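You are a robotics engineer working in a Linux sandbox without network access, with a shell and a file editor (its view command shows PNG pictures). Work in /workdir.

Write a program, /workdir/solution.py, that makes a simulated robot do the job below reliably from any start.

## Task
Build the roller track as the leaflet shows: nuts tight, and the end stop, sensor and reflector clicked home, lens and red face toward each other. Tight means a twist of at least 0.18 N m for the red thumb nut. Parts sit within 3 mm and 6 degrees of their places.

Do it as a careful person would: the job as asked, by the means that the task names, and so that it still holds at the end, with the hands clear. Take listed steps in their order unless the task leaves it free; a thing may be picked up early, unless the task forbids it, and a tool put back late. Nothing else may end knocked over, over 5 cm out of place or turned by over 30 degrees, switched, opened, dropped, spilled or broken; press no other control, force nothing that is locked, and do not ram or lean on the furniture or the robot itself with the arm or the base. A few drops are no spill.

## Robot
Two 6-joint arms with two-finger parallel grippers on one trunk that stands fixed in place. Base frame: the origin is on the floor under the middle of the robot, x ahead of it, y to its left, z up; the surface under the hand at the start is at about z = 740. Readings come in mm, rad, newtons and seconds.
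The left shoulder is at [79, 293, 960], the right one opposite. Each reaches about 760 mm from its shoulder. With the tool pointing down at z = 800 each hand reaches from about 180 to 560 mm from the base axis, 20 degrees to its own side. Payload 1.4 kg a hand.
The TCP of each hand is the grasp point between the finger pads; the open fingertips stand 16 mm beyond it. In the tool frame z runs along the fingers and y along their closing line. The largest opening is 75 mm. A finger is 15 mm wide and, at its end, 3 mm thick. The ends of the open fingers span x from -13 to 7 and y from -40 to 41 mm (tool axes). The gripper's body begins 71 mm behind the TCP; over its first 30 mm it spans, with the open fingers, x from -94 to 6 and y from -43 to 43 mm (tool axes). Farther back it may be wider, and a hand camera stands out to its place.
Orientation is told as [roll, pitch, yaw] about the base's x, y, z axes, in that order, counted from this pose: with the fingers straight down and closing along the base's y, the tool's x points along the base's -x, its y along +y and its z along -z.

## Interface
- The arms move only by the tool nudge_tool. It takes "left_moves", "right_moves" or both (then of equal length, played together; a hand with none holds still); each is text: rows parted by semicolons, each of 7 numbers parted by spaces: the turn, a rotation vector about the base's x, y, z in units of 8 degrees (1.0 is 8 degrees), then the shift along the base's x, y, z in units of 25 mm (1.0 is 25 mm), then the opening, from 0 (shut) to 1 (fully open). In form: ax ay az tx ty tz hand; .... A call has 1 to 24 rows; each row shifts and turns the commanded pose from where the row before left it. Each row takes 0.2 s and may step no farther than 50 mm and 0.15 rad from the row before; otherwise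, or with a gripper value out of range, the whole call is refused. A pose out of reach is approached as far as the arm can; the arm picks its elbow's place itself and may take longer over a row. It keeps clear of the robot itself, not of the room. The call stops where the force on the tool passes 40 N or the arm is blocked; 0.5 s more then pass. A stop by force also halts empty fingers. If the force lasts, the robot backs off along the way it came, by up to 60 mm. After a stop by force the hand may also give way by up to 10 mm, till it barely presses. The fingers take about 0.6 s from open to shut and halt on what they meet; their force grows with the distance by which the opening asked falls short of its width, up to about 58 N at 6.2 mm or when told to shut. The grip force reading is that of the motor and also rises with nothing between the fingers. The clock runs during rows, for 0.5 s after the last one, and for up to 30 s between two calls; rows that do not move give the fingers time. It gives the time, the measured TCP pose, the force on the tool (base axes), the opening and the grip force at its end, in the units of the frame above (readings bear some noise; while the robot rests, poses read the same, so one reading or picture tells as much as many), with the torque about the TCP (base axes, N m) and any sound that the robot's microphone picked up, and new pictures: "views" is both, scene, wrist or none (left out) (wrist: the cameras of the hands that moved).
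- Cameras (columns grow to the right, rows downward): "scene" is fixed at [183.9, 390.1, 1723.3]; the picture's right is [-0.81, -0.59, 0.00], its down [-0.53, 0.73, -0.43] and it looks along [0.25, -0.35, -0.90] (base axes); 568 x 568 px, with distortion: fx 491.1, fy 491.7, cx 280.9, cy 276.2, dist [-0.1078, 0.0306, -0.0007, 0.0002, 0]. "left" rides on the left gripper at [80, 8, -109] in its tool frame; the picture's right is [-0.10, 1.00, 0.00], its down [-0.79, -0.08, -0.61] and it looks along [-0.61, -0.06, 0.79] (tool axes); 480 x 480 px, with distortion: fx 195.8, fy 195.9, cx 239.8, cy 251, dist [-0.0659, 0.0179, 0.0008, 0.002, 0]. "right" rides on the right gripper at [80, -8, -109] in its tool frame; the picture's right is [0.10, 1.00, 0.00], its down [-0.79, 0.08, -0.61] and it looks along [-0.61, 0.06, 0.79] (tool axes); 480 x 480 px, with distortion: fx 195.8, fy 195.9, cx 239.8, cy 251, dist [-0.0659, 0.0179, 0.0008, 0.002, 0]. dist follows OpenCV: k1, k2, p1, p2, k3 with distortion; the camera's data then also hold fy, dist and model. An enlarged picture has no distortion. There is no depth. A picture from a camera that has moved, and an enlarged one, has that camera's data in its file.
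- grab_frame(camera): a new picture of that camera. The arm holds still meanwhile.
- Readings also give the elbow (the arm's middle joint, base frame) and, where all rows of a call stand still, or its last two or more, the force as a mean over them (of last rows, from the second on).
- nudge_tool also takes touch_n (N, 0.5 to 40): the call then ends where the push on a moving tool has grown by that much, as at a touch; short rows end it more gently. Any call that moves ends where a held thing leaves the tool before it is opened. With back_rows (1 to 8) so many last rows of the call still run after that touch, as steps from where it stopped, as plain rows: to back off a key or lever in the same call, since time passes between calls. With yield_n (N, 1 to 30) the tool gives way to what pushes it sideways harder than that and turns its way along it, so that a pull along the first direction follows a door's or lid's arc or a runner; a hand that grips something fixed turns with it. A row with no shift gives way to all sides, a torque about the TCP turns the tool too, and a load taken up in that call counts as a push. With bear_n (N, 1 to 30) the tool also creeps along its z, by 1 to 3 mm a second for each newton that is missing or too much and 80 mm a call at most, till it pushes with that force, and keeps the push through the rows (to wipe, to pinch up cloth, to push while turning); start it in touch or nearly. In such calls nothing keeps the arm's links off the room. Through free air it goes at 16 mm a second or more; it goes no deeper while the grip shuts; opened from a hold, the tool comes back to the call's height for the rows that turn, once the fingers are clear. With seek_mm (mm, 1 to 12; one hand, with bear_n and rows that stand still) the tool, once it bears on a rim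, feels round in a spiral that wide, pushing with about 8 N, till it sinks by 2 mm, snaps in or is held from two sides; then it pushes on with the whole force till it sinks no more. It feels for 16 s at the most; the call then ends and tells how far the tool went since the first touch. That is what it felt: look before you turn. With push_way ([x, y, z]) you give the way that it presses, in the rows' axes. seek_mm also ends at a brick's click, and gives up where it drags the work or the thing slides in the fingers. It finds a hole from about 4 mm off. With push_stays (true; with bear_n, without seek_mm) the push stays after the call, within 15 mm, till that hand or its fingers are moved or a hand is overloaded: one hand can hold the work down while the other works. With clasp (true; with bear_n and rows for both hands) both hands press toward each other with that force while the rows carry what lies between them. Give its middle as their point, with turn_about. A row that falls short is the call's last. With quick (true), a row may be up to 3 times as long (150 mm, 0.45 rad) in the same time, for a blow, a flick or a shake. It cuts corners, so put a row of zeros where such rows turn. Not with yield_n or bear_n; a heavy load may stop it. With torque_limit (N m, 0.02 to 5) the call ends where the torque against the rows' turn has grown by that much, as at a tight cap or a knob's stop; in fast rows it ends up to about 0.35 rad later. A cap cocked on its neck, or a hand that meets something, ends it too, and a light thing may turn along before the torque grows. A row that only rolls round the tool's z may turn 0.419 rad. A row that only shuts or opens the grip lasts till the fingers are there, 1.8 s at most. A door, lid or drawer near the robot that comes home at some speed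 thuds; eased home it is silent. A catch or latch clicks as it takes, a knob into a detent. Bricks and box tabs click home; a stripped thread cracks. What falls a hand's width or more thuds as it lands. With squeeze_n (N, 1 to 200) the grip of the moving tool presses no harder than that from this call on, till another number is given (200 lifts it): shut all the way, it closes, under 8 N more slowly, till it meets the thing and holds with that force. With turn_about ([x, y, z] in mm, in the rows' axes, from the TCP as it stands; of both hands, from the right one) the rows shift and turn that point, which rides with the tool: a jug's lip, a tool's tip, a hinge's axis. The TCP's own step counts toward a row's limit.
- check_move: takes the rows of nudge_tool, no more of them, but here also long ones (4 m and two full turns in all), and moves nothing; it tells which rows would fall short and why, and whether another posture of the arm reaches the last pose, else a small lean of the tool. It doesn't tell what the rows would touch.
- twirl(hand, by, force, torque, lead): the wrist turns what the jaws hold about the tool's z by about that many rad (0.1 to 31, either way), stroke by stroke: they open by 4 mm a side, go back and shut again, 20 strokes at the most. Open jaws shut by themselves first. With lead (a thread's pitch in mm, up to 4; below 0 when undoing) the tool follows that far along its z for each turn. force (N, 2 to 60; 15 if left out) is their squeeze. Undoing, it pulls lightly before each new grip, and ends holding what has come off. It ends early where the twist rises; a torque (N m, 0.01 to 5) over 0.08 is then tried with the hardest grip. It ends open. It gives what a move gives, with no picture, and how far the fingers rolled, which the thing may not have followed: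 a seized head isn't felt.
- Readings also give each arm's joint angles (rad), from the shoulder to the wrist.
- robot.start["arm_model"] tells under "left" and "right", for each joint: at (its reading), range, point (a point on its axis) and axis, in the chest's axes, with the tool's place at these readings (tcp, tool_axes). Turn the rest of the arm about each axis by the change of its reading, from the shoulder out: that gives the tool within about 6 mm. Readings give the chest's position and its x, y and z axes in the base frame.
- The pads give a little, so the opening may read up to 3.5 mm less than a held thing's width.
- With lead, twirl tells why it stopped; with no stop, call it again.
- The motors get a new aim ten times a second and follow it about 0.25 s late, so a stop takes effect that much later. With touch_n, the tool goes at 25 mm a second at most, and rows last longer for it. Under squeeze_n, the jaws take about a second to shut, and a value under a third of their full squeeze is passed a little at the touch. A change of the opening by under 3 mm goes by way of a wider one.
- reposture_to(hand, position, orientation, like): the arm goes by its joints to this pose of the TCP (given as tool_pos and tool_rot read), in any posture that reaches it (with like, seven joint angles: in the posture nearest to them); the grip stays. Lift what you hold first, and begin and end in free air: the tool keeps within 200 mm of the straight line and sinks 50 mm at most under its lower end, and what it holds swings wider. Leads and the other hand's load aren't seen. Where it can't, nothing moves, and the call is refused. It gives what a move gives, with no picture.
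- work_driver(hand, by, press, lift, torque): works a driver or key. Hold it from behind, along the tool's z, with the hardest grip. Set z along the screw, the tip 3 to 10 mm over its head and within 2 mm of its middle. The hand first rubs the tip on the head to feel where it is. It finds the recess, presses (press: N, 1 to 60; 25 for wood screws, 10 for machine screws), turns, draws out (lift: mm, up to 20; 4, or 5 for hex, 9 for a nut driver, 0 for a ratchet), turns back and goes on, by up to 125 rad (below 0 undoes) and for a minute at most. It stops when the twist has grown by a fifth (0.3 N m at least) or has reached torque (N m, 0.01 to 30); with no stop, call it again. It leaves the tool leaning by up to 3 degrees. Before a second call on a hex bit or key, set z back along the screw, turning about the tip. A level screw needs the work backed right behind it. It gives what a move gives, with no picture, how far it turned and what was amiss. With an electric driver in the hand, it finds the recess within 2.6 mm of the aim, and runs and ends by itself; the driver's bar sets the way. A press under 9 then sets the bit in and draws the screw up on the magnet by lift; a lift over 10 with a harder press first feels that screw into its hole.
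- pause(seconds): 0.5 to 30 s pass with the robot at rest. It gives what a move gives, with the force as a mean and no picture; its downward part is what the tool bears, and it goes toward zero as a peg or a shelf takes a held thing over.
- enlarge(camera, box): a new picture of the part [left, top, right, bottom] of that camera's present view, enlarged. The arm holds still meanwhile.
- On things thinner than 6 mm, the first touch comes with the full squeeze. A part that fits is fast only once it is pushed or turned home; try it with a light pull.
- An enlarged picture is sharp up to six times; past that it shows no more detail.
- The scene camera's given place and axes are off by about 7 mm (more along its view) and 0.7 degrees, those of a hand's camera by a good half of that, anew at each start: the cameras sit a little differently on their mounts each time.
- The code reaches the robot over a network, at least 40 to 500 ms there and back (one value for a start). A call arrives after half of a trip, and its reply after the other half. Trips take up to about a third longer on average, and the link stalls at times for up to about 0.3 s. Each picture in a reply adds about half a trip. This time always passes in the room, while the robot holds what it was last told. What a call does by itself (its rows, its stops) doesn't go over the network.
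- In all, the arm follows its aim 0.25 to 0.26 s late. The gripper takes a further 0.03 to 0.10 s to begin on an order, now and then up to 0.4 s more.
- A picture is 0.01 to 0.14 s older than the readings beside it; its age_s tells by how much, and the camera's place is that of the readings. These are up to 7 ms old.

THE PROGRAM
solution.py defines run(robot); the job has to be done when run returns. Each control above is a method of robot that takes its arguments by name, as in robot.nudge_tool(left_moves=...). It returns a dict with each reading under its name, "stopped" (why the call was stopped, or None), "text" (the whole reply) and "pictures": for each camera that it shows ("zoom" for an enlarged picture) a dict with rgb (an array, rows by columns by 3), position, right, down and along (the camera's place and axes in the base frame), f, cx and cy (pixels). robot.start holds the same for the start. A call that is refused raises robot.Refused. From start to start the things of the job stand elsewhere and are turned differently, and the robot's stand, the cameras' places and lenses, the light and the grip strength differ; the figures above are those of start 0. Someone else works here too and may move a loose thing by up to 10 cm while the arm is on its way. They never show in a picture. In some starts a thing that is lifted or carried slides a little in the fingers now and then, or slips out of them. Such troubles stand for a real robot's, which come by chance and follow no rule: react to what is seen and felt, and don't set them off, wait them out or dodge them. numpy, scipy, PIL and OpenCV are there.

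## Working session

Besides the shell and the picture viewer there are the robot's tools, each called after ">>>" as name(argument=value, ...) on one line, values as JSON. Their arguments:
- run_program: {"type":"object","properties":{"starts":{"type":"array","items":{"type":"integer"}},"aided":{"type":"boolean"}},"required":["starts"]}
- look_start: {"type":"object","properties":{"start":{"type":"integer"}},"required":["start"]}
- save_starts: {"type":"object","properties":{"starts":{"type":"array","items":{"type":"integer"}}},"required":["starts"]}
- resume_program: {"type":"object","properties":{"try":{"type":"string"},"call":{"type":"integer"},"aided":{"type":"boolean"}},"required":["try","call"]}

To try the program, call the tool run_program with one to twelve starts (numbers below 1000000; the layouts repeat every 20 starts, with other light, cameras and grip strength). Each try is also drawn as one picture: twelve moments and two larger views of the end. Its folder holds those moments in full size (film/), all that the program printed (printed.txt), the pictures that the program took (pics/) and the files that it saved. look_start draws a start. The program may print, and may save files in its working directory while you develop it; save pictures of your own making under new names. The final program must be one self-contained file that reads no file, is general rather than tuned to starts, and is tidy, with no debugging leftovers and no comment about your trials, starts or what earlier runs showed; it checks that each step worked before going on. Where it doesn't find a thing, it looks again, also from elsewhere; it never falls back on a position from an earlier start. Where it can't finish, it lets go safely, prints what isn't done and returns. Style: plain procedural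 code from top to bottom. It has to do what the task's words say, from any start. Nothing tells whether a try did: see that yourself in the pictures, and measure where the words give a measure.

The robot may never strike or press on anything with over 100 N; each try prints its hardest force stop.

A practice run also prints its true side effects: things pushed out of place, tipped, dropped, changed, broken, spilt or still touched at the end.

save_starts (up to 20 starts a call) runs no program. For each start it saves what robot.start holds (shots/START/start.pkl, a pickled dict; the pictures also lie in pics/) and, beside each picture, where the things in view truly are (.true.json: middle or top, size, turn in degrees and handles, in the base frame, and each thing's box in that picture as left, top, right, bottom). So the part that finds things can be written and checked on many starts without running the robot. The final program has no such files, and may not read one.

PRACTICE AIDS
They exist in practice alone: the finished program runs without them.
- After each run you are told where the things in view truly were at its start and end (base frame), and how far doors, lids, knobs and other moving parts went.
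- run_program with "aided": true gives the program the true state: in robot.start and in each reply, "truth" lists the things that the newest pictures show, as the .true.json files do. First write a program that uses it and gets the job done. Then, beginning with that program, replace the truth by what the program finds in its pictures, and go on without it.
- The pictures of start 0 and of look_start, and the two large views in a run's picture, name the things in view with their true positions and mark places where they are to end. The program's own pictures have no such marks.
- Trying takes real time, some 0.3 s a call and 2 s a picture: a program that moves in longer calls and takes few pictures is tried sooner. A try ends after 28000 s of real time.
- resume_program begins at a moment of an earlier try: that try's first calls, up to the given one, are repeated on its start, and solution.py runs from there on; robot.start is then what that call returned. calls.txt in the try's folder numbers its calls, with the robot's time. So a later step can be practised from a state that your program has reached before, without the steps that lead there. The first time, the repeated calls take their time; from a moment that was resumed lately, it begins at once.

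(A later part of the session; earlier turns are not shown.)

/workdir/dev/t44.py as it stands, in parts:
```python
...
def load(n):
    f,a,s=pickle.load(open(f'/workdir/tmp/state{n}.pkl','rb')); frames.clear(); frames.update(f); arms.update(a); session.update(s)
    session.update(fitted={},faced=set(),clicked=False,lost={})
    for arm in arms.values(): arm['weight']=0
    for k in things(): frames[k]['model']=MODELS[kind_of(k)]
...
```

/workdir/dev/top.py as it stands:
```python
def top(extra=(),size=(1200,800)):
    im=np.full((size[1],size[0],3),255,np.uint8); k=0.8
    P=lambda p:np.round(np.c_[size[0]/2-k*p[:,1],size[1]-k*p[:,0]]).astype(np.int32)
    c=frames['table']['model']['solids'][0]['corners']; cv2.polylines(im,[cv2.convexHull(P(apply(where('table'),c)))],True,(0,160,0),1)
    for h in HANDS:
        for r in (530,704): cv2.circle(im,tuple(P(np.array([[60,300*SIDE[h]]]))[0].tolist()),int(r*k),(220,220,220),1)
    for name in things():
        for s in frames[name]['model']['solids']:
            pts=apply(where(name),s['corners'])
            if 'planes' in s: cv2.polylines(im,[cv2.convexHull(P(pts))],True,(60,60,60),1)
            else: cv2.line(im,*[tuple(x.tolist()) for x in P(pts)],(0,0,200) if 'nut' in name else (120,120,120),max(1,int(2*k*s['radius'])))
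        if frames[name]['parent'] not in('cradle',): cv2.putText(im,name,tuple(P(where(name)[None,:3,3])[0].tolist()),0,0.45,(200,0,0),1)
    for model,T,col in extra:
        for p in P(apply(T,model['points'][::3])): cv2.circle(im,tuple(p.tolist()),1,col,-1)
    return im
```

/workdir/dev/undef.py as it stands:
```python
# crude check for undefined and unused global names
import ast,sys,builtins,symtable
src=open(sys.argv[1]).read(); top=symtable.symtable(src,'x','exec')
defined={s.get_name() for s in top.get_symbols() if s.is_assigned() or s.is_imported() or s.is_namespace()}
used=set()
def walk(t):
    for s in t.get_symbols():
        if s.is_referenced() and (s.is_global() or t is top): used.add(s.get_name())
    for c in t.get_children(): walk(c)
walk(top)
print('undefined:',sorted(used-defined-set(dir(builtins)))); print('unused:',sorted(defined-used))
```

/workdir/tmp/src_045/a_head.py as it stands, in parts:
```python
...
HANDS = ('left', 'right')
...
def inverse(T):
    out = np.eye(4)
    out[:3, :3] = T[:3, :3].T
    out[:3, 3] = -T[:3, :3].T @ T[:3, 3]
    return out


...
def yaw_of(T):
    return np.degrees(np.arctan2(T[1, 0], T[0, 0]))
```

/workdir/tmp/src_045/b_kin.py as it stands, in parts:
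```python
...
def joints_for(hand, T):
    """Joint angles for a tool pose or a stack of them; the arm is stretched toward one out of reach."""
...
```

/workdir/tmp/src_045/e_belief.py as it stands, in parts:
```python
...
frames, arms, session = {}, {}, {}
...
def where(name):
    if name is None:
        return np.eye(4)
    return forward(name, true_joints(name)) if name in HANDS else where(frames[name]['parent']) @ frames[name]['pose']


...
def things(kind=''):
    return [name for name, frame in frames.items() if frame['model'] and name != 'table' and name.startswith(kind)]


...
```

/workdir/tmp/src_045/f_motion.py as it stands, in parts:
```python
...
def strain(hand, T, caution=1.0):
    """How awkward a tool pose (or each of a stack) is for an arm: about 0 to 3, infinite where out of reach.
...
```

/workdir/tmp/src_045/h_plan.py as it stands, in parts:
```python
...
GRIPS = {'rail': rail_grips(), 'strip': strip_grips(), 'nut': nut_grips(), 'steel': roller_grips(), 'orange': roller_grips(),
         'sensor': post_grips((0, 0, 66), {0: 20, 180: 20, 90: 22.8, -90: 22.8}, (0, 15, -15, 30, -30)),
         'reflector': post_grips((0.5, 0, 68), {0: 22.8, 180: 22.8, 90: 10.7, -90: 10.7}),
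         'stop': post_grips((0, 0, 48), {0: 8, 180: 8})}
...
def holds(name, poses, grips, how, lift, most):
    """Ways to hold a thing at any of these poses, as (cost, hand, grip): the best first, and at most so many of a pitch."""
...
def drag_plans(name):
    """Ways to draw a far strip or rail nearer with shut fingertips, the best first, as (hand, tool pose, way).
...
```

```bash
cd /workdir; cat > tmp/d11.py <<'E'
import sys
__name__='x'
exec(open('/workdir/dev/t44.py').read()); exec(open('/workdir/dev/top.py').read())
load(11)
for r in things('rail'): print(r, where(r)[:3,3].round(), yaw_of(where(r)))
r=max(things('rail'), key=lambda n: where(n)[0,3])
cv2.imwrite('tmp/top11.png', top())
for off in (0.0,0.03,0.06,0.08,0.1,-0.05):
    for h in HANDS: arms[h]['offsets']=arms[h]['offsets'].copy(); arms[h]['offsets'][3]=off
    b=holds(r,[where(r)],GRIPS['rail'],'taken',20,2)
    print(off,[(round(c,1),h,g['pitch']) for c,h,g in b[:4]])
    print('   ',[(h,round(float(strain(h,t)),1),round(np.degrees(np.arccos(-t[2,2]))),w.round(1)) for h,t,w in drag_plans(r)][:6])
E
./mk.sh >/dev/null 2>&1; timeout 200 python tmp/d11.py; cat runs/046_start171/printed.txt; cat runs/045_start151/printed.txt; cat mk.sh; cat dev/rp.py | head -20
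```

```text
rail 1 [636. 364. 737.] 93.6728194981227
rail 2 [792. 426. 737.] 69.22287279320345
0.0 []
    [('left', 1.8, 71, array([-0.8, -0.6,  0. ])), ('left', 2.0, 71, array([-0.8, -0.6,  0. ])), ('left', 1.8, 71, array([-0.2,  1. , -0. ])), ('left', 2.0, 71, array([-0.2,  1. , -0. ]))]
0.03 []
    [('left', 1.8, 71, array([-0.8, -0.6,  0. ])), ('left', 2.0, 71, array([-0.8, -0.6,  0. ])), ('left', 1.8, 71, array([-0.2,  1. , -0. ])), ('left', 2.0, 71, array([-0.2,  1. , -0. ]))]
0.06 []
    [('left', 9.4, 71, array([-0.8, -0.6,  0. ])), ('left', 9.4, 71, array([-0.2,  1. , -0. ])), ('left', 11.4, 71, array([-0.8, -0.6,  0. ])), ('left', 11.4, 71, array([-0.2,  1. , -0. ]))]
0.08 []
    [('left', 14.4, 71, array([-0.8, -0.6,  0. ])), ('left', 14.4, 71, array([-0.2,  1. , -0. ])), ('left', 16.4, 71, array([-0.8, -0.6,  0. ])), ('left', 16.4, 71, array([-0.2,  1. , -0. ]))]
0.1 []
    [('left', 14.4, 71, array([-0.8, -0.6,  0. ])), ('left', 14.4, 71, array([-0.2,  1. , -0. ])), ('left', 16.4, 71, array([-0.8, -0.6,  0. ])), ('left', 16.4, 71, array([-0.2,  1. , -0. ]))]
-0.05 []
    [('left', 1.8, 71, array([-0.8, -0.6,  0. ])), ('left', 2.0, 71, array([-0.8, -0.6,  0. ])), ('left', 1.8, 71, array([-0.2,  1. , -0. ])), ('left', 2.0, 71, array([-0.2,  1. , -0. ]))]
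A step has to be repeated, as the arm did not get there: stopped in row 6 (right hand): the held thing left the tool; the commanded pose is now the measured one.
A step has to be repeated, as there is no way to fetch the rail 2.
A step has to be repeated, as there is no way to fetch the rail 2.
A step has to be repeated, as there is no way to fetch the rail 2.
A step has to be repeated, as there is no way to fetch the rail 2.
A step has to be repeated, as there is no way to fetch the rail 2.
A step has to be repeated, as there is no way to fetch the rail 2.
A step has to be repeated, as there is no way to fetch the rail 2.
A step has to be repeated, as there is no way to fetch the rail 2.
Given up, as there is no way to fetch the rail 2.
Not done: rail, steel, steel, steel, steel, steel, orange, orange, strip, strip, nut, nut, nut, nut, stop, sensor, reflector
A step has to be repeated, as the strip 2 had moved.
The nut 4 is tight at 0.71 N m.
The nut 3 is tight at 0.48 N m.
The nut 1 is tight at 0.49 N m.
The nut 2 is tight at 0.61 N m.
#!/bin/bash
cd /workdir && cat src/[a-z]_*.py dev/$1.py > solution.py && python -c "import ast;ast.parse(open('solution.py').read())" && python dev/undef.py solution.py
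# replay of the survey recordings
exec(open('/workdir/dev/vl.py').read())
import json,time
def recdir(n): return glob.glob(f'/workdir/runs/01[012]_start{n}')[0]
class Replay:
        s.start,s.rec=pickle.load(open(path+'/rec.pkl','rb')); s.i=0
    def __getattr__(s,k):
        def f(**kw):
            kk,_,r=s.rec[s.i]; s.i+=1; assert kk==k,(kk,k); return r
        return f
def truth(n):
    out={}
    for f in glob.glob(f'/workdir/shots/{n}/pics/*.true.json'):
        for t in json.load(open(f))['things']: out[(t['name'],)+tuple(t['centre'])]=t
    return list(out.values())
def replay_survey(n):
    r=Replay(recdir(n)); begin(r); views=[]
    for k in range(7):
        take_readings(r.nudge_tool())
```

```bash
cd /workdir; cat runs/046_start167/printed.txt; tail -150 runs/046_start167/calls.txt | cut -c1-200 | head -150
```

```text
A step has to be repeated, as the nut 4 had moved.
A step has to be repeated, as the nut 4 had moved.
A step has to be repeated, as the fingers missed the nut 2.
A step has to be repeated, as the fingers missed the nut 2.
A step has to be repeated, as the fingers missed the nut 2.
A step has to be repeated, as the fingers missed the nut 2.
A step has to be repeated, as the fingers missed the nut 2.
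A step has to be repeated, as the fingers missed the nut 2.
A step has to be repeated, as the fingers missed the nut 2.
A step has to be repeated, as the fingers missed the nut 2.
Given up, as the fingers missed the nut 2.
Not done: nut, nut, nut, nut, stop, sensor, reflector
1060 1855.7 s nudge_tool
1061 1856.6 s reposture_to
1062 1857.9 s nudge_tool
1063 1859.3 s nudge_tool
1064 1862.8 s nudge_tool
1065 1864.1 s nudge_tool
1066 1867.4 s nudge_tool
1067 1867.5 s grab_frame
1068 1869.0 s nudge_tool
1069 1870.1 s nudge_tool
1070 1871.7 s nudge_tool
1071 1875.2 s nudge_tool
1072 1876.5 s nudge_tool
1073 1879.8 s nudge_tool
1074 1879.9 s grab_frame
1075 1881.3 s nudge_tool
1076 1882.4 s nudge_tool
1077 1883.9 s nudge_tool
1078 1887.2 s nudge_tool
1079 1888.4 s nudge_tool
1080 1891.7 s nudge_tool
1081 1892.6 s reposture_to
1082 1892.8 s grab_frame
1083 1895.6 s nudge_tool
1084 1896.5 s reposture_to
1085 1898.6 s nudge_tool
1086 1899.5 s reposture_to
1087 1901.1 s nudge_tool
1088 1902.0 s reposture_to
1089 1904.1 s nudge_tool
1090 1905.2 s nudge_tool
1091 1907.2 s nudge_tool
1092 1908.7 s nudge_tool
1093 1908.8 s grab_frame
1094 1910.9 s nudge_tool
1095 1911.9 s nudge_tool
1096 1913.6 s nudge_tool
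1097 1916.9 s nudge_tool
1098 1918.1 s nudge_tool
1099 1921.4 s nudge_tool
1100 1922.3 s reposture_to
1101 1922.4 s grab_frame
1102 1925.3 s nudge_tool
1103 1926.1 s reposture_to
1104 1928.2 s nudge_tool
1105 1929.1 s reposture_to
1106 1931.3 s nudge_tool
1107 1932.2 s reposture_to
1108 1934.1 s nudge_tool
1109 1935.2 s nudge_tool
1110 1937.2 s nudge_tool
1111 1938.7 s nudge_tool
1112 1939.6 s reposture_to
1113 1939.7 s grab_frame
1114 1941.6 s nudge_tool
1115 1942.6 s nudge_tool
1116 1943.7 s nudge_tool
1117 1945.2 s nudge_tool
1118 1948.5 s nudge_tool
1119 1949.7 s nudge_tool
1120 1953.0 s nudge_tool
1121 1953.9 s reposture_to
1122 1954.0 s grab_frame
1123 1956.9 s nudge_tool
1124 1957.8 s reposture_to
1125 1959.8 s nudge_tool
1126 1960.7 s reposture_to
1127 1963.0 s nudge_tool
1128 1963.8 s reposture_to
1129 1965.9 s nudge_tool
1130 1967.0 s nudge_tool
1131 1969.0 s nudge_tool
1132 1970.5 s nudge_tool
1133 1970.7 s grab_frame
1134 1972.5 s nudge_tool
1135 1973.6 s nudge_tool
1136 1975.1 s nudge_tool
1137 1978.3 s nudge_tool
1138 1979.6 s nudge_tool
1139 1983.1 s nudge_tool
1140 1984.0 s reposture_to
1141 1984.1 s grab_frame
1142 1987.0 s nudge_tool
1143 1987.8 s reposture_to
1144 1989.9 s nudge_tool
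1145 1990.8 s reposture_to
1146 1992.8 s nudge_tool
1147 1993.7 s reposture_to
1148 1995.6 s nudge_tool
1149 1996.6 s nudge_tool
1150 1998.7 s nudge_tool
1151 2000.2 s nudge_tool
1152 2000.3 s grab_frame
1153 2002.3 s nudge_tool
1154 2003.4 s nudge_tool
1155 2004.5 s nudge_tool
1156 2006.0 s nudge_tool
1157 2009.5 s nudge_tool
1158 2010.7 s nudge_tool
1159 2014.2 s nudge_tool
1160 2014.4 s grab_frame
1161 2016.4 s nudge_tool
1162 2019.9 s nudge_tool
1163 2021.2 s nudge_tool
1164 2024.7 s nudge_tool
1165 2025.5 s reposture_to
1166 2025.7 s grab_frame
1167 2028.5 s nudge_tool
1168 2029.4 s reposture_to
1169 2031.4 s nudge_tool
1170 2032.3 s reposture_to
1171 2034.6 s nudge_tool
1172 2035.4 s reposture_to
1173 2037.3 s nudge_tool
1174 2038.4 s nudge_tool
1175 2040.5 s nudge_tool
1176 2041.9 s nudge_tool
1177 2042.8 s reposture_to
1178 2042.9 s grab_frame
1179 2044.8 s nudge_tool
1180 2045.9 s nudge_tool
1181 2047.0 s nudge_tool
1182 2047.8 s reposture_to
1183 2049.9 s nudge_tool
1184 2051.0 s nudge_tool
1185 2053.0 s nudge_tool
1186 2054.5 s nudge_tool
1187 2054.7 s grab_frame
1188 2056.5 s nudge_tool
1189 2058.0 s nudge_tool
1190 2060.4 s nudge_tool
1191 2061.9 s nudge_tool
1192 2063.4 s nudge_tool
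1193 2064.9 s nudge_tool
1194 2066.1 s nudge_tool
1195 2067.4 s nudge_tool
1196 2070.9 s nudge_tool
1197 2071.8 s reposture_to
1198 2071.9 s grab_frame
1199 2074.7 s nudge_tool
1200 2075.6 s reposture_to
1201 2077.7 s nudge_tool
1202 2078.5 s reposture_to
1203 2080.6 s nudge_tool
1204 2081.5 s reposture_to
1205 2083.3 s nudge_tool
1206 2084.4 s nudge_tool
1207 2086.4 s nudge_tool
1208 2091.9 s nudge_tool
1209 2093.4 s nudge_tool
```

```bash
cd /workdir; cat > tmp/d167.py <<'E'
import sys,glob,json,re
exec(open('/workdir/dev/vl.py').read())
import pickle
f,a,s=pickle.load(open('/workdir/tmp/state7.pkl','rb')); frames.update(f); arms.update(a); session.update(s)
fs=sorted(glob.glob('runs/046_start167/pics/*_right.json'), key=lambda p:int(re.search(r'(\d+)_right',p)[1]))
d=json.load(open(fs[-1])); print(d)
def cam(d): 
    T=np.eye(4); T[:3,0]=d['right']; T[:3,1]=d['down']; T[:3,2]=d['along']; T[:3,3]=d['position']; return T
M=np.eye(4); M[:3,0]=[0.10,1,0]; M[:3,1]=[-0.79,0.08,-0.61]; M[:3,2]=[-0.61,0.06,0.79]; M[:3,3]=[80,-8,-109]
u,_,vt=np.linalg.svd(M[:3,:3]); M[:3,:3]=u@vt
for p in fs[-45:]:
    d=json.load(open(p)); T=cam(d)@inverse(M)
    print(p.split('/')[-1], T[:3,3].round(), joints_for('right',T).round(2), 'pitch %.0f'%np.degrees(np.arccos(-T[2,2])))
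E
timeout 100 python tmp/d167.py
```

```text
{'position': [530.9, -113.4, 900.1], 'right': [-0.7731, -0.6321, 0.0514], 'down': [-0.3362, 0.4773, 0.8119], 'along': [-0.5378, 0.6103, -0.5816], 'f': 195.8, 'cx': 239.8, 'cy': 251.0, 'fy': 195.9, 'dist': [-0.0659, 0.0179, 0.0008, 0.002, 0], 'model': 'radial', 'age_s': 0.024}
978_right.json [ 624. -467.  901.] [-0.2   0.72  1.4   0.19  1.72 -0.72] pitch 48
982_right.json [ 646. -327.  756.] [0.07 1.39 0.52 0.92 2.23 1.15] pitch 41
986_right.json [ 629. -497.  890.] [-0.29  0.86  1.1   0.52  1.49 -0.99] pitch 39
989_right.json [ 659. -439.  903.] [-0.14  0.87  1.08  0.58  2.14  1.74] pitch 46
991_right.json [ 626. -506.  909.] [-0.4   0.81  1.15  0.48  1.61  1.11] pitch 40
993_right.json [ 598. -254.  791.] [0.2  0.98 1.2  0.63 2.18 1.18] pitch 39
999_right.json [ 598. -258.  807.] [0.19 0.94 1.21 0.64 2.18 1.17] pitch 40
1001_right.json [ 626. -309.  814.] [0.04 1.08 0.87 0.84 2.   1.05] pitch 31
1003_right.json [ 627. -309.  778.] [0.04 1.14 0.91 0.75 1.99 1.05] pitch 31
1011_right.json [ 628. -310.  788.] [0.04 1.14 0.86 0.8  1.98 1.05] pitch 30
1014_right.json [ 371. -182.  857.] [ 0.21  0.2   2.14  0.59  1.03 -1.29] pitch 33
1015_right.json [ 371. -182.  857.] [ 0.21  0.2   2.14  0.59  1.03 -1.29] pitch 33
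1023_right.json [ 362. -186.  839.] [ 0.21  0.21  2.21  0.52  1.04 -1.29] pitch 33
1028_right.json [ 364. -181.  840.] [ 0.21  0.21  2.21  0.51  1.02 -1.29] pitch 34
1032_right.json [ 362. -184.  839.] [ 0.21  0.21  2.21  0.51  1.02 -1.29] pitch 33
1035_right.json [ 362. -185.  825.] [ 0.2   0.26  2.22  0.48  1.   -1.3 ] pitch 34
1038_right.json [ 362. -183.  821.] [ 0.2   0.26  2.23  0.45  1.01 -1.29] pitch 34
1042_right.json [ 362. -184.  810.] [ 0.2   0.3   2.24  0.42  1.01 -1.3 ] pitch 34
1051_right.json [ 375. -401.  813.] [-0.33  0.34  2.1   0.66  1.79  1.8 ] pitch 12
1053_right.json [ 374. -401.  779.] [-0.33  0.43  2.14  0.53  1.79  1.79] pitch 13
1057_right.json [ 377. -400.  787.] [-0.33  0.42  2.13  0.56  1.78  1.79] pitch 12
1061_right.json [482.  -1. 858.] [0.6  0.91 1.   0.9  1.55 0.11] pitch 19
1072_right.json [480.  -2. 852.] [0.6  0.91 1.01 0.9  1.55 0.12] pitch 19
1080_right.json [481.   2. 840.] [0.6  0.92 1.05 0.83 1.54 0.11] pitch 20
1083_right.json [482.   3. 842.] [0.6  0.91 1.05 0.83 1.54 0.12] pitch 20
1086_right.json [482.   2. 831.] [0.6  0.92 1.08 0.79 1.54 0.11] pitch 20
1094_right.json [487.  -4. 854.] [ 0.59  1.03  0.77  1.26  1.26 -1.56] pitch 18
1102_right.json [490.  -4. 829.] [ 0.59  1.04  0.84  1.17  1.27 -1.57] pitch 18
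1110_right.json [459. -33. 821.] [ 0.58  1.06  0.84  1.33  1.28 -1.53] pitch 17
1121_right.json [490.   3. 855.] [ 0.6   1.04  0.75  1.25  1.26 -1.56] pitch 19
1129_right.json [488.  -2. 827.] [ 0.59  1.06  0.83  1.17  1.26 -1.56] pitch 18
1136_right.json [485.  -5. 826.] [ 0.59  1.03  0.87  1.15  1.26 -1.56] pitch 18
1144_right.json [458. -35. 819.] [ 0.58  1.06  0.86  1.31  1.29 -1.54] pitch 17
1155_right.json [486.   1. 847.] [ 0.6   1.05  0.76  1.24  1.27 -1.56] pitch 18
1163_right.json [459. -28. 821.] [ 0.58  1.05  0.86  1.3   1.27 -1.54] pitch 18
1176_right.json [484.   1. 840.] [ 0.6   1.05  0.79  1.23  1.26 -1.56] pitch 18
1185_right.json [459. -33. 820.] [ 0.58  1.05  0.87  1.3   1.29 -1.53] pitch 17
1196_right.json [483.   0. 843.] [ 0.6   1.05  0.78  1.25  1.26 -1.6 ] pitch 18
1204_right.json [459. -32. 819.] [ 0.58  1.06  0.86  1.31  1.29 -1.58] pitch 17
1215_right.json [483.  -2. 846.] [ 0.6   1.05  0.77  1.27  1.26 -1.61] pitch 18
1223_right.json [488.  -2. 826.] [ 0.59  1.05  0.84  1.17  1.26 -1.61] pitch 18
1229_right.json [459. -31. 819.] [ 0.58  1.05  0.86  1.31  1.29 -1.58] pitch 17
1242_right.json [484.  -1. 834.] [ 0.6   1.07  0.78  1.24  1.26 -1.61] pitch 18
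1251_right.json [487.  -2. 841.] [ 0.59  1.05  0.77  1.24  1.26 -1.61] pitch 18
1262_right.json [459. -32. 819.] [ 0.58  1.06  0.86  1.31  1.29 -1.58] pitch 17
```

```bash
cd /workdir; cat src/b_kin.py; grep -n "def take_readings" -A45 src/e_belief.py; grep -n "def begin" -A40 src/*.py | cut -d: -f2- | cut -c1-190
```

```text
# ---------------------------------------------------------------- arm kinematics

JOINT_LOW = np.array([-2.583, -1.536, 0.26, -1.536, 0.035, -2.059])
JOINT_HIGH = np.array([3.019, 2.059, 3.054, 1.536, 3.107, 2.059])
TOOL_DOWN = rot_y(180)


def chain(hand, q):
    """The tool's pose, and a point on each joint's axis with that axis."""
    s = -SIDE[hand]
    links = ((shift(60, 300 * SIDE[hand], 960), 2, s, 0), (shift(20, 0, 0), 1, 1, 0), (shift(0, 0, 264), 1, 1, 0),
             (shift(-60, 0, 245), 1, 1, 0), (shift(0, 0, 74), 0, s, np.pi / 2), (np.eye(4), 2, s, 0))
    T, points, axes = np.eye(4), [], []
    for (link, axis, sign, zero), angle in zip(links, q):
        T = T @ link @ spin(axis, sign * (angle - zero))
        points.append(T[:3, 3])
        axes.append(sign * T[:3, axis])
    return T @ shift(44, 0, 166.3), np.array(points), np.array(axes)


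def forward(hand, q):
    return chain(hand, q)[0]


def jacobian(hand, q):
    T, points, axes = chain(hand, q)
    return T, np.vstack([np.cross(axes, T[:3, 3] - points).T, axes.T])


def joints_for(hand, T):
    """Joint angles for a tool pose or a stack of them; the arm is stretched toward one out of reach."""
    s = -SIDE[hand]
    x, y, z, place = (T[..., :3, k] for k in range(4))
    wrist = place - 44 * x - 166.3 * z - (60, 300 * SIDE[hand], 960)
    heading = np.arctan2(wrist[..., 1], wrist[..., 0])
    cos, sin = np.cos(heading), np.sin(heading)
    pitch = np.arctan2(cos * z[..., 0] + sin * z[..., 1], -z[..., 2])
    yaw = np.arcsin(np.clip(cos * z[..., 1] - sin * z[..., 0], -1, 1))
    unrolled = -np.stack([np.cos(pitch) * cos, np.cos(pitch) * sin, np.sin(pitch)], -1)
    roll = np.arctan2(-(unrolled * y).sum(-1), (unrolled * x).sum(-1))
    out, up = np.hypot(wrist[..., 0], wrist[..., 1]) - 20 - 74 * np.sin(pitch), wrist[..., 2] + 74 * np.cos(pitch)
    fore, bent = np.hypot(60, 245), np.arctan2(60, 245)
    elbow = np.arccos(np.clip((out ** 2 + up ** 2 - 264 ** 2 - fore ** 2) / (2 * 264 * fore), -1, 1))
    shoulder = np.arctan2(out, up) - np.arctan2(fore * np.sin(elbow), 264 + fore * np.cos(elbow))
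    return np.stack([s * heading, shoulder, elbow + bent, np.pi - pitch - shoulder - elbow - bent, np.pi / 2 - s * yaw, s * roll], -1)


126:def take_readings(reply):
127-    for sound in re.findall(r'snap|click|pop', str(reply.get('heard', ''))):
128-        session['clicked'] = sound != 'pop'
129-    for hand, arm in arms.items():
130-        step = read_joints(reply, hand) - arm['read']
131-        arm['read'] = arm['read'] + step
132-        arm['play'] = np.clip(arm['play'] + step / np.maximum(arm['backlash'], 0.001), -1, 1)
133-        arm['width'] = reply[hand + '_gripper_width']
134-        arm['force'] = np.array(reply[hand + '_wrist_force'])
135-        arm['twist'] = reply[hand + '_wrist_torque'][2]
136-        keep, slot = np.exp(-np.abs(step).sum() / 0.8), arm['wobble slot']
137-        arm['wobble'] = keep * arm['wobble']
138-        session['cov'][slot] *= keep
139-        session['cov'][:, slot] *= keep
140-        doubt(hand, np.hypot(WOBBLE * np.sqrt(1 - keep ** 2), np.clip(np.abs(step), 0.0003, 0.001)))
141-    return reply
142-
143-
144-def begin(robot):
145-    frames.clear()
146-    session.update(robot=robot, cov=np.zeros((0, 0)), casts={}, lenses={}, views=0, fitted={}, turned={}, faced=set(), lost={})
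147-    put('table', None, shift(0, 0, TABLE - 1), (0, 0, 3, 0, 0, 0), table_model([(200, -900), (200, 900), (1200, -900), (1200, 900)]))
148-    for hand in HANDS:
149-        q = read_joints(robot.start, hand)
150-        arms[hand] = {'read': q, 'aim': q, 'opening': 75.0, 'holds': None, 'astray': False, 'loaded': False, 'weight': 0.0,
151-                      'way': np.zeros(6), 'sag': np.zeros(6), 'stick': STICTION, 'push': np.zeros(6),
152-                      'play': np.zeros(6), 'offsets': np.zeros(6), 'wobble': np.zeros(6),
153-                      'backlash': BACKLASH, 'backlash slot': new_slot(0.6 * BACKLASH),
154-                      'offsets slot': new_slot([0.015, 0.015, 0.015, 0.045, 0.045, 0.045]), 'wobble slot': new_slot([WOBBLE] * 6)}
155-        put(hand + ' camera', hand, camera_mount(hand), (3.5, 3.5, 3.5, 0.005, 0.005, 0.005))
156-    take_readings(robot.start)
157-
158-
159-# ---------------------------------------------------------------- looking
160-
161-def things(kind=''):
162-    return [name for name, frame in frames.items() if frame['model'] and name != 'table' and name.startswith(kind)]
163-
164-
165-def arm_bodies(hand, q, with_links=True):
166-    """Models and poses of the parts of an arm that can hide things."""
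167-    T, points = chain(hand, q)[:2]
168-    links = new_model()
169-    for a, b in (*zip(points[1:4], points[2:5]), apply(T, [(90, 0, -100), (-44, 0, -150)])) if with_links else ():
170-        add_tube(links, a, b, 45, HAND, rings=(), sides=False)
171-    return [(hand_model(arms[hand]['width']), T), (links, np.eye(4))]
144:def begin(robot):
src/e_belief.py-145-    frames.clear()
src/e_belief.py-146-    session.update(robot=robot, cov=np.zeros((0, 0)), casts={}, lenses={}, views=0, fitted={}, turned={}, faced=set(), lost={})
src/e_belief.py-147-    put('table', None, shift(0, 0, TABLE - 1), (0, 0, 3, 0, 0, 0), table_model([(200, -900), (200, 900), (1200, -900), (1200, 900)]))

src/e_belief.py-149-        q = read_joints(robot.start, hand)
 q, 'aim': q, 'opening': 75.0, 'holds': None, 'astray': False, 'loaded': False, 'weight': 0.0,
 np.zeros(6), 'sag': np.zeros(6), 'stick': STICTION, 'push': np.zeros(6),
 np.zeros(6), 'offsets': np.zeros(6), 'wobble': np.zeros(6),
 BACKLASH, 'backlash slot': new_slot(0.6 * BACKLASH),
 new_slot([0.015, 0.015, 0.015, 0.045, 0.045, 0.045]), 'wobble slot': new_slot([WOBBLE] * 6)}
src/e_belief.py-155-        put(hand + ' camera', hand, camera_mount(hand), (3.5, 3.5, 3.5, 0.005, 0.005, 0.005))
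src/e_belief.py-156-    take_readings(robot.start)
src/e_belief.py-157-
src/e_belief.py-158-
src/e_belief.py-159-# ---------------------------------------------------------------- looking
src/e_belief.py-160-

src/e_belief.py-162-    return [name for name, frame in frames.items() if frame['model'] and name != 'table' and name.startswith(kind)]
src/e_belief.py-163-
src/e_belief.py-164-

src/e_belief.py-166-    """Models and poses of the parts of an arm that can hide things."""
2]
src/e_belief.py-168-    links = new_model()
4], points[2:5]), apply(T, [(90, 0, -100), (-44, 0, -150)])) if with_links else ():
src/e_belief.py-170-        add_tube(links, a, b, 45, HAND, rings=(), sides=False)
src/e_belief.py-171-    return [(hand_model(arms[hand]['width']), T), (links, np.eye(4))]
src/e_belief.py-172-
src/e_belief.py-173-

src/e_belief.py-175-    """A view of a picture that a hand's camera has just taken; the place of the camera becomes a frame of its own."""
src/e_belief.py-176-    view = make_view(picture, session['casts'][hand])
src/e_belief.py-177-    session['views'] += 1
src/e_belief.py-178-    frame = f"view {session['views'] % VIEWS_KEPT}"
src/e_belief.py-179-    put(frame, None, np.eye(4), np.zeros(6))
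src/e_belief.py-180-    tie(frame, None, hand + ' camera')
src/e_belief.py-181-    to_camera = inverse(where(frame))
src/e_belief.py-182-    view.update(hand=hand, frame=frame,
src/e_belief.py-183-                bodies=[(model, to_camera @ T) for side in HANDS for model, T in arm_bodies(side, true_joints(side), side != hand)])
src/e_belief.py-184-    return view
```

```bash
cd /workdir; python - <<'E'
import glob,json
for n in (0,7,10,11):
    seen={}
    for f in glob.glob(f'/workdir/shots/{n}/pics/*.true.json'):
        for t in json.load(open(f))['things']: seen[t['name']]=t
    print(n,[ (k,v['centre'],v.get('size'),v.get('turn')) for k,v in seen.items() if 'leaf' in k or 'stand' in k or 'plate' in k])
print(list(seen))
E
cat src/g_survey.py; ls runs/046_start167/film
```

```text
0 []
7 []
10 []
11 []
['notched rail', 'guide strip', 'steel roller', 'orange roller', 'red thumb nut', 'end stop']
# ---------------------------------------------------------------- finding things

MAP_X, MAP_Y, MAP_CELL = np.arange(240, 1000, 2.5), np.arange(-760, 760, 2.5), 2.5
SURVEY = ((372, 270, 1075, 0, 20, 0), (400, 190, 980, -40, 5, -25), (450, 170, 920, -5, 30, -50), (350, 180, 930, -25, 30, 25),
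          (480, 290, 960, -25, 0, -70), (460, 380, 980, -10, 25, 30), (380, 440, 990, 5, 15, -15))


# For each kind: the colours and the height of its top, that top's size, and the turns to try.
KINDS = {'plate': ((GREY,), 12, (339, 215), (0, 180)),
         'holder': ((WOOD,), 6, (190, 70), (0, 180)),
         'cradle': ((WOOD, ORANGE, GREY), 20, (256, 124), (0, 180)),
         'rail': ((BLUE,), 22, (280, 18), (0,)),
         'strip': ((YELLOW,), 8, (280, 17), (0,)),
         'nut': ((RED,), 10, (24, 24), (0,)),
         'steel': ((GREY,), 9, (104, 16), (0,)),
         'orange': ((ORANGE,), 9, (104, 18), (0,)),
         'stop': ((BLACK,), 50, (50, 10), (0,)),
         'reflector': ((BLACK, RED), 66, (23, 12), (0, 180)),
         'sensor': ((YELLOW,), 66, (22, 22), (0, 30, 60))}
ROLLERS, POSTS = ('steel', 'orange'), ('stop', 'sensor', 'reflector')
MODELS = {'plate': plate_model(), 'holder': holder_model(), 'cradle': cradle_model(), 'rail': rail_model(),
          'strip': strip_model(), 'nut': nut_model(), 'sensor': sensor_model(), 'stop': stop_model(),
          'reflector': reflector_model(), 'steel': roller_model(GREY), 'orange': roller_model(ORANGE)}
STANDS = ('plate', 'holder', 'cradle')
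LOOSE = ('rail 1', 'rail 2', 'strip 1', 'strip 2', 'sensor', 'nut 1', 'nut 2', 'nut 3', 'nut 4')


def kind_of(name):
    return name.split()[0]


def riders(name):
    return [thing for thing in things() if frames[thing]['parent'] == name]


def hit_mask(view, bodies):
    """A coarse mask of the pixels that show these bodies."""
    grid = np.stack(np.meshgrid(*(np.arange(2, size, 5) for size in view['size'])), -1)
    hits = cast_rays(rays(view, grid).reshape(-1, 3), bodies)[3].reshape(grid.shape[:2]) >= 0
    return cv2.resize(hits.astype(np.uint8), tuple(view['size'].tolist()))


def unhidden(view):
    """A mask of the pixels that no arm hides."""
    if 'unhidden' not in view:
        view['unhidden'] = 1 - cv2.dilate(hit_mask(view, view['bodies']), np.ones((11, 11)))
    return view['unhidden']


def covered(view, pieces):
    """A mask of the pixels within the outlines of pieces, each of which is a frame and points of it."""
    mask = np.zeros(view['light'].shape, np.uint8)
    for name, points in pieces:
        pixels = pixels_of(view, name, points)
        if len(pixels):
            outline = cv2.convexHull(np.round(pixels).astype(np.int32))
            cv2.fillConvexPoly(mask, outline, 1)
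            cv2.polylines(mask, [outline], True, 1, 5)
    return mask


def evidence(view, colours):
    """A map of how much a view shows these colours, and a mask of where no arm or known thing accounts for them."""
    maps, pieces = {colour: view['maps'][colour] for colour in colours}, []
    for thing in things():
        model, stand = frames[thing]['model'], frames[thing]['parent']
        if thing == 'plate':
            pieces += [(thing, solid['corners']) for solid in model['solids'][1:]]
        elif model['colours'] & set(colours) and (stand not in ('cradle', 'holder') or frames[stand]['model']):
            pieces.append((thing, model['points'][::3]))
    if GREY in colours and 'plate' in things():    # on the plate, steel shows by its shading alone
        points = MODELS['plate']['points']
        plate = covered(view, [('plate', points[points[:, 2] == PLATE_TOP])])
        shading = ramp(cv2.morphologyEx(view['light'], cv2.MORPH_GRADIENT, np.ones((5, 5))), 0.06, 0.15)
        table = hit_mask(view, [(frames['table']['model'], relative('table', view['frame']))])
        bars = covered(view, [(bar, frames[bar]['model']['points'][::3]) for bar in things('rail') + things('strip')])
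        bare = table & 1 - plate
        wood = covered(view, [('cradle', MODELS['cradle']['points'][::3])] * ('cradle' in things()))
        paper = cv2.morphologyEx(bare & 1 - wood & (view['maps'][GREEN] < 0.5), cv2.MORPH_OPEN, np.ones((25, 25)))
        maps[GREY] = maps[GREY] * (cv2.erode(bare & 1 - paper, np.ones((7, 7))) + shading * cv2.erode(plate & 1 - bars, np.ones((15, 15))))
    return np.max(list(maps.values()), axis=0).astype(np.float32), (unhidden(view) * (1 - covered(view, pieces))).astype(np.float32)


def top_view(views, colours, height):
    """A map of how much the views agree to see these colours at a height above the table."""
    cells = np.stack([*np.meshgrid(MAP_X[::4], MAP_Y[::4], indexing='ij'), np.zeros((len(MAP_X) // 4, len(MAP_Y) // 4))], -1)
    cells += (1.5 * MAP_CELL, 1.5 * MAP_CELL, where('table')[2, 3] + height)
    total, weights = 0, 0
    for view in views:
        camera = where(view['frame'])
        seen = apply(inverse(camera), cells)
        pixels = project(view, seen)
        usable = inside(view, pixels, 2) & (seen[..., 2] > 0.4 * np.linalg.norm(seen, axis=2))
        sharpness = ((camera[2, 3] - cells[..., 2]) / (seen ** 2).sum(2) * 300) ** 2
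        weight = cv2.erode(usable.astype(np.uint8), np.ones((3, 3))) * np.minimum(sharpness, 0.6)
        weight, pixels = (cv2.resize(a.astype(np.float32), None, fx=4, fy=4) for a in (weight, pixels))
        shown, open_to_view = evidence(view, colours)
        weight = weight * lookup(open_to_view, pixels)
        total = total + weight * lookup(shown, pixels)
        weights = weights + weight
    return total / (weights + 0.02)


def map_cells(T, length, width):
    """The cells of the map within a rectangle round the pose T."""
    x, y = MAP_X[:, None] - T[0, 3], MAP_Y[None] - T[1, 3]
    return (np.abs(x * T[0, 0] + y * T[1, 0]) < length / 2) & (np.abs(x * T[0, 1] + y * T[1, 1]) < width / 2)


def best_rectangle(image, length, width, rim):
    """The score and pose of the rectangle that is fullest inside and emptiest round its rim."""
    best = 0.0, np.eye(4)
    half = int(np.hypot(length / 2 + rim, width / 2 + rim) / MAP_CELL) + 1
    x, y = MAP_CELL * np.mgrid[-half:half + 1, -half:half + 1]
    for yaw in np.arange(0, 180, 3 if length > 5 * width else 6 if length > width else 180):
        c, s = rot_z(yaw)[:2, 0]
        outside = np.maximum(np.abs(x * c + y * s) - length / 2, np.abs(y * c - x * s) - width / 2)
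        core, ring = ramp(outside, 1.5, -1.5), (outside > 2) & (outside < rim)
        score = cv2.filter2D(image, -1, (core / core.sum() - ring / ring.sum()).astype(np.float32), borderType=cv2.BORDER_CONSTANT)
        i, j = np.unravel_index(score.argmax(), score.shape)
        if score[i, j] > best[0]:
            best = score[i, j], shift(MAP_X[i], MAP_Y[j]) @ rot_z(yaw)
    return best


def best_views(views, name, count, points=None):
    """Those views that show a thing, or these points of a frame, largest."""
    points, sizes = (frames[name]['model']['points'] if points is None else points)[::5], []
    for view in views:
        pixels = pixels_of(view, name, points)
        pixels = pixels[inside(view, pixels)]
        shown = lookup(unhidden(view), pixels[None]).sum() / len(points) if len(pixels) else 0
        eye = where(view['frame'])[:3, 3] - apply(where(name), points).mean(0)
        sizes.append(shown * eye[2] / (eye @ eye))
    return [views[k] for k in np.argsort(sizes)[::-1][:count] if sizes[k] > max(sizes) / count]


def agreement(views, names, marks=0.0):
    """How much of the things' outlines their best views confirm; holes and marks count by the weight marks."""
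    fits = [try_fit(view, name) for name in names for view in best_views(views, name, 3)]
    found = np.array([mark for fit in fits for mark in fit['marks']])
    share = sum(fit['share'] * fit['count'] for fit in fits) / (5 + sum(fit['count'] for fit in fits))
    return share + marks * (found - 0.5).sum() / (len(found) + 5)


def lay(name, pose):
    """Enters a thing as lying on the table, roughly at this pose."""
    put(name, 'table', pose, LYING, MODELS[kind_of(name)])
    if name == 'plate':
        doubt(name, (15, 15, 0, 0, 0, 0.06))
        if not on_the_table(apply(where(name), (0, -107.5, 0)), 38):
            frames[name]['model'] = plate_model(HAND)
    if name == 'sensor':
        doubt(name, (0, 0, 3, 0, 0, 0.2))
    if name == 'holder' and 'stop' not in frames:
        put('stop', name, shift(65, 0, 6) @ rot_z(90), (0.5, 0.5, 0.3, 0.02, 0.02, 0.02), MODELS['stop'])
        put('reflector', name, shift(-70, 0, 6) @ rot_z(-90), (0.5, 0.5, 0.3, 0.02, 0.02, 0.04), MODELS['reflector'])


def find(name, views, near=None):
    """Looks for a thing on the table, anywhere or near a place, and measures it in the views."""
    colours, height, (length, width), turns = KINDS[kind_of(name)]
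    if name in frames:
        frames[name]['model'] = None
    image = top_view(views, colours, height)
    if near is not None:
        image *= map_cells(near, length + 260, length + 260)
    note('map', name, image)
    for _ in range(3):
        score, pose = best_rectangle(image, length, width, 8 + width / 6)
        if score < 0.15:
            break
        pose, scores = shift(0, 0, height * (kind_of(name) in ROLLERS)) @ pose, []
        for turn in turns:
            lay(name, pose @ rot_z(turn))
            scores.append(agreement(views, [name] + riders(name)))
        note('candidate', name, score, pose, scores)
        if max(scores) > 0.5:
            lay(name, pose @ rot_z(turns[np.argmax(scores)]))
            for thing in [name] + riders(name):
                for view in best_views(views, thing, 14 if thing == 'plate' else 6):
                    measure(view, thing, view['frame'])
            return True
        frames[name]['model'] = None
        image *= ~map_cells(pose, length, width + 10)
    return False


def on_the_table(points, margin):
    """Which of these points are over the table, and so far from its edges."""
    planes = frames['table']['model']['solids'][0]['planes']
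    sides = planes[np.abs(planes[:, 2]) < 0.5]
    return (apply(inverse(where('table')), points) @ sides[:, :3].T + sides[:, 3]).max(-1) < -margin


def float_of(points):
    """How high the lowest of these points (or of each set of them) in the table's frame is above table or plate."""
    on_plate = np.all(np.abs(apply(relative('table', 'plate'), points)[..., :2]) < (165, 103), axis=-1)
    return (points[..., 2] - PLATE_TOP * on_plate).min(-1)


def poses_within(views, name, seed):
    """Poses of a thing round a seed, lying any way, that keep it within its colours in all these views; the best first."""
    model, (_, height, (length, _), _) = MODELS[kind_of(name)], KINDS[kind_of(name)]
    middle = height * UP * (kind_of(name) not in ROLLERS)
    points = model['points'][::len(model['points']) // 40] - middle
    points = np.vstack([points, points[::2] / 2])
    radii = np.sqrt(np.mean(points ** 2, axis=0) @ (1 - np.eye(3)))
    cameras, outsides = [relative('table', view['frame']) for view in views], []
    for view in views:
        shown, open_to_view = evidence(view, model['colours'] - {MARK})
        mask = (shown * open_to_view > 0.5).astype(np.uint8)
        outside = cv2.distanceTransform(1 - mask, cv2.DIST_L2, 3) - cv2.distanceTransform(mask, cv2.DIST_L2, 3)
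        outsides.append(np.sqrt(np.maximum(np.where(open_to_view, outside, np.minimum(outside, 2)), -2) + 4))

    def misfit(turns, places):
        placed = np.einsum('nij,pj->npi', turns, points) + places[:, None]
        outside = [lookup(image, project(view, apply(T, placed))).mean(1) for view, image, T in zip(views, outsides, cameras)]
        lowest = float_of(placed)
        return np.mean(outside, axis=0) + 0.05 * np.maximum(-lowest, 0) + 0.003 * lowest - 0.6 * np.abs(turns[:, 2]).max(1) ** 2

    random, count = np.random.default_rng(0), 80 if length > 100 else 200
    rolled = [(seed @ rot_x(roll))[:3, :3] for roll in np.linspace(0, 360, count)]
    turns = np.array(rolled) if length > 100 else Rotation.from_quat(random.normal(size=(count, 4))).as_matrix()
    places, misfits = np.tile(seed[:3, 3], (count, 1)), np.full(count, np.inf)
    for step in np.geomspace(6, 0.4, 400):
        twists = random.normal(0, np.minimum(step / radii, 0.15), (count, 3))
        tried = turns @ Rotation.from_rotvec(twists).as_matrix(), random.normal(places, step)
        scores = misfit(*tried)
        better = scores < misfits
        turns[better], places[better], misfits[better] = tried[0][better], tried[1][better], scores[better]
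    poses = np.tile(np.eye(4), (count, 1, 1))
    poses[:, :3, :3], poses[:, :3, 3] = turns, places - turns @ middle
    return [most_upright(name, pose) for pose in poses[np.argsort(misfits)]]


def most_upright(name, pose):
    """Of the poses in which a thing looks the same, the one that is nearest to upright."""
    if kind_of(name) in ROLLERS:
        return pose @ spin(0, np.arctan2(-pose[2, 1], pose[2, 2]))
    if kind_of(name) == 'nut':
        return pose @ spin(2, np.arctan2(pose[2, 1], pose[2, 0]) - np.pi / 2)
    if kind_of(name) in ('strip', 'stop') and pose[2, 2] < 0:
        return pose @ shift(0, 0, MODELS[kind_of(name)]['solids'][0]['corners'][:, 2].max()) @ rot_x(180)
    return pose


def supposing(name, pose, views):
    """How likely a thing lies near this pose, and the pose that the views give it then; the belief stays as it was."""
    model = MODELS[kind_of(name)]
    for _ in range(2):
        kept = [(entry, dict(entry)) for entry in (*frames.values(), *arms.values(), session)]
        session['cov'] = session['cov'].copy()
        put(name, 'table', pose, TUMBLED, model)
        for view in views:
            fit = try_fit(view, name)
            absorb(relative_slopes(name, view['frame']), fit['information'], fit['pull'])
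        score, pose = agreement(views, [name], 0.25), frames[name]['pose']
        for entry, before in kept:
            entry.update(before)
    lowest = float_of(apply(pose, model['points']))
    score -= 0.2 * (name in POSTS and pose[2, 2] < -0.7)
    return score - 0.2 * ramp(lowest, -1.5, -6) - 0.08 * ramp(lowest, 1.5, 5) + 0.06 * ramp(pose[2, 2], 0.9, 1), pose


def place_found(name, pose):
    """Enters a part as lying flat on the table, or else as resting on whatever is nearest of table, plate and stands."""
    pose, model = most_upright(name, pose), MODELS[kind_of(name)]
    level = 9 * (kind_of(name) in ROLLERS)
    if pose[2, 2] > 0.98 and abs(pose[2, 3] - level) < 3 and apply(pose, model['points'])[:, 2].max() < model['points'][:, 2].max() + level + 4:
        lay(name, shift(*pose[:2, 3], level) @ rot_z(yaw_of(pose)))
        return
    put(name, 'table', pose, TUMBLED, model)
    for stand in ('plate', 'cradle') if kind_of(name) == 'steel' else ():
        if np.all(np.abs(relative(name, stand)[:2, 3]) < np.array(KINDS[stand][2]) / 2):
            tie(name, stand)


def free_notches(name, stand):
    """The poses of a roller in those notches of the cradle, or of the rails on the plate, that hold no other one."""
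    xs, height = (CRADLE_NOTCHES, CRADLE_HEIGHT) if stand == 'cradle' else (NOTCHES, ROLLER_HEIGHT)
    taken = np.array([where(thing)[:3, 3] for thing in things() if kind_of(thing) in ROLLERS and thing != name])
    poses = [where(stand) @ shift(x, 0, height) @ rot_z(90) for x in xs]
    return [pose for pose in poses if np.linalg.norm(taken - pose[:3, 3], axis=1).min() > 15]


def find_tumbled(name, views, near=None):
    """Looks for a part that may lie any way up and on top of other things, and measures it in the views."""
    colours, _, (length, width), _ = KINDS[kind_of(name)]
    frames[name]['model'], guesses = None, [(0.5, None, None)]
    cells = np.stack(np.meshgrid(MAP_X, MAP_Y, [TABLE], indexing='ij'), -1)[:, :, 0]
    area = on_the_table(cells, 0) * (1.0 if near is None else ramp(np.linalg.norm(cells - near[:3, 3], axis=2), length + 300, length / 2 + 60))
    images = {height: top_view(views, colours, height) for height in (8, 20, 32, 46, 62, 80)}
    for pose in free_notches(name, 'cradle') + free_notches(name, 'plate') if kind_of(name) in ROLLERS else ():
        best = best_views(views, 'table', 4, apply(inverse(where('table')) @ pose, MODELS[kind_of(name)]['points']))
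        score, fitted = supposing(name, inverse(where('table')) @ pose, best)
        guesses.append((score + 0.07, fitted, best))
        note('notch', name, pose[:3, 3], guesses[-1][0], len(best))
    for _ in range(3):
        seeds = [(*best_rectangle(image * area, length, width, 8 + width / 6), height) for height, image in images.items()]
        fullness, seed, height = max(seeds, key=lambda seed: seed[0])
        if fullness < 0.15 or max(guess[0] for guess in guesses) > 0.8:
            break
        area = area * ~map_cells(seed, length + 20, width + 20)
        best, tried = best_views(views, 'table', 4, apply(seed, MODELS[kind_of(name)]['points'])), []
        for pose in poses_within(best, name, shift(0, 0, height) @ seed) if len(best) > 1 else ():
            if len(tried) < 7 and all(pose[2, :3] @ T[2, :3] < 0.9 for T in tried):
                tried.append(pose)
                guesses.append((*supposing(name, pose, best), best))
                note('guess', name, fullness, height, pose[:3, 3], pose[2, :3], guesses[-1][0], guesses[-1][1][:3, 3], guesses[-1][1][2, :3])
        if tried and kind_of(name) == 'steel' and tried[0][2, 2] > 0.85:    # among grey things its edges tell little
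            guesses.append((0.35 + 0.35 * fullness, tried[0], best))
    _, pose, best = max(guesses, key=lambda guess: guess[0])
    if pose is not None:
        place_found(name, pose)
        for view in best:
            measure(view, name, view['frame'], ())
    return pose is not None


def find_rollers(views):
    """Tells the rollers in the cradle by their colour."""
    orange = top_view(views, (ORANGE,), 22)
    poses = [shift(x, 0, CRADLE_HEIGHT) @ rot_z(90) for x in CRADLE_NOTCHES]
    order = np.argsort([-orange[map_cells(where('cradle') @ pose, 80, 10)].mean() for pose in poses])
    names = ['orange 1', 'orange 2'] + [f'steel {k}' for k in range(1, 6)]
    for name, notch in zip(names, order):
        put(name, 'cradle', poses[notch], (0.6, 2, 0.2, 0.003, 0.001, 0.01), MODELS[kind_of(name)])
    for name in names:
        for view in best_views(views, name, 2):
            measure(view, name, view['frame'])


def find_table(views):
    green = cv2.morphologyEx((top_view(views, (GREEN,), 0) > 0.6).astype(np.uint8), cv2.MORPH_OPEN, np.ones((7, 7)))
    outline = max(cv2.findContours(green, cv2.RETR_EXTERNAL, cv2.CHAIN_APPROX_SIMPLE)[0], key=cv2.contourArea)
    frames['table']['model'] = table_model(cv2.boxPoints(cv2.minAreaRect(outline))[:, ::-1] * MAP_CELL + (MAP_X[0], MAP_Y[0]))


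def survey(hands=HANDS, aside=0):
    """Views of the whole table."""
    views = []
    for x, y, z, heading, pitch, roll in SURVEY:
        follow({hand: route(hand, tool_pose((x - aside, (y + aside) * SIDE[hand], z), heading * SIDE[hand], pitch + aside / 3,
                                            roll * SIDE[hand])) for hand in hands})
        views += [snap(hand) for hand in hands]
    return views


def overview(target):
    """Views of a place from several sides."""
    hand, poses = viewpoints(target, 3)
    views = []
    for pose in poses:
        travel(hand, pose)
        views.append(snap(hand))
        for stand in [stand for stand in STANDS if stand in things()]:
            measure(views[-1], stand)
    return views


def find_again(name):
    """Looks for a thing at its last place, round there or where it fell, and over the whole table.  Tells whether it has moved."""
    near, seek = session['lost'].setdefault(name, where(name)), find if name in STANDS else find_tumbled
    views = overview(np.r_[near[:2, 3], TABLE + 15])
    moved = name not in things() or sum(bool(measure(view, name, view['frame'], ())) for view in views) < 2
    if moved:
        session['faced'].discard(name)
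        if not (seek(name, views, near) or seek(name, survey()) and seek(name, overview(where(name)[:3, 3]), where(name))):
            raise Trouble(f'the {name} is lost')
    del session['lost'][name]
    note('FOUND', name, moved, where(name)[:3, 3], where(name)[2, :3])
    return moved


def find_everything():
    for aside in (0, 30):
        views = survey(HANDS, aside)
        for view in views[:4]:
            measure_fingers(view)
        if 'plate' in things() or find('plate', views):
            find_table(views)
            for name in ('holder', 'cradle') + LOOSE:
                if name not in things() and find(name, views) and name == 'cradle':
                    find_rollers(views)
        missing = [name for name in STANDS + LOOSE if name not in things()]
        if not missing:
            return
    raise Trouble('not found: ' + ', '.join(missing))


00_0s.png
01_72s.png
02_123s.png
03_209s.png
04_328s.png
05_514s.png
06_714s.png
07_984s.png
08_1215s.png
09_1494s.png
10_1744s.png
11_2093s.png
```

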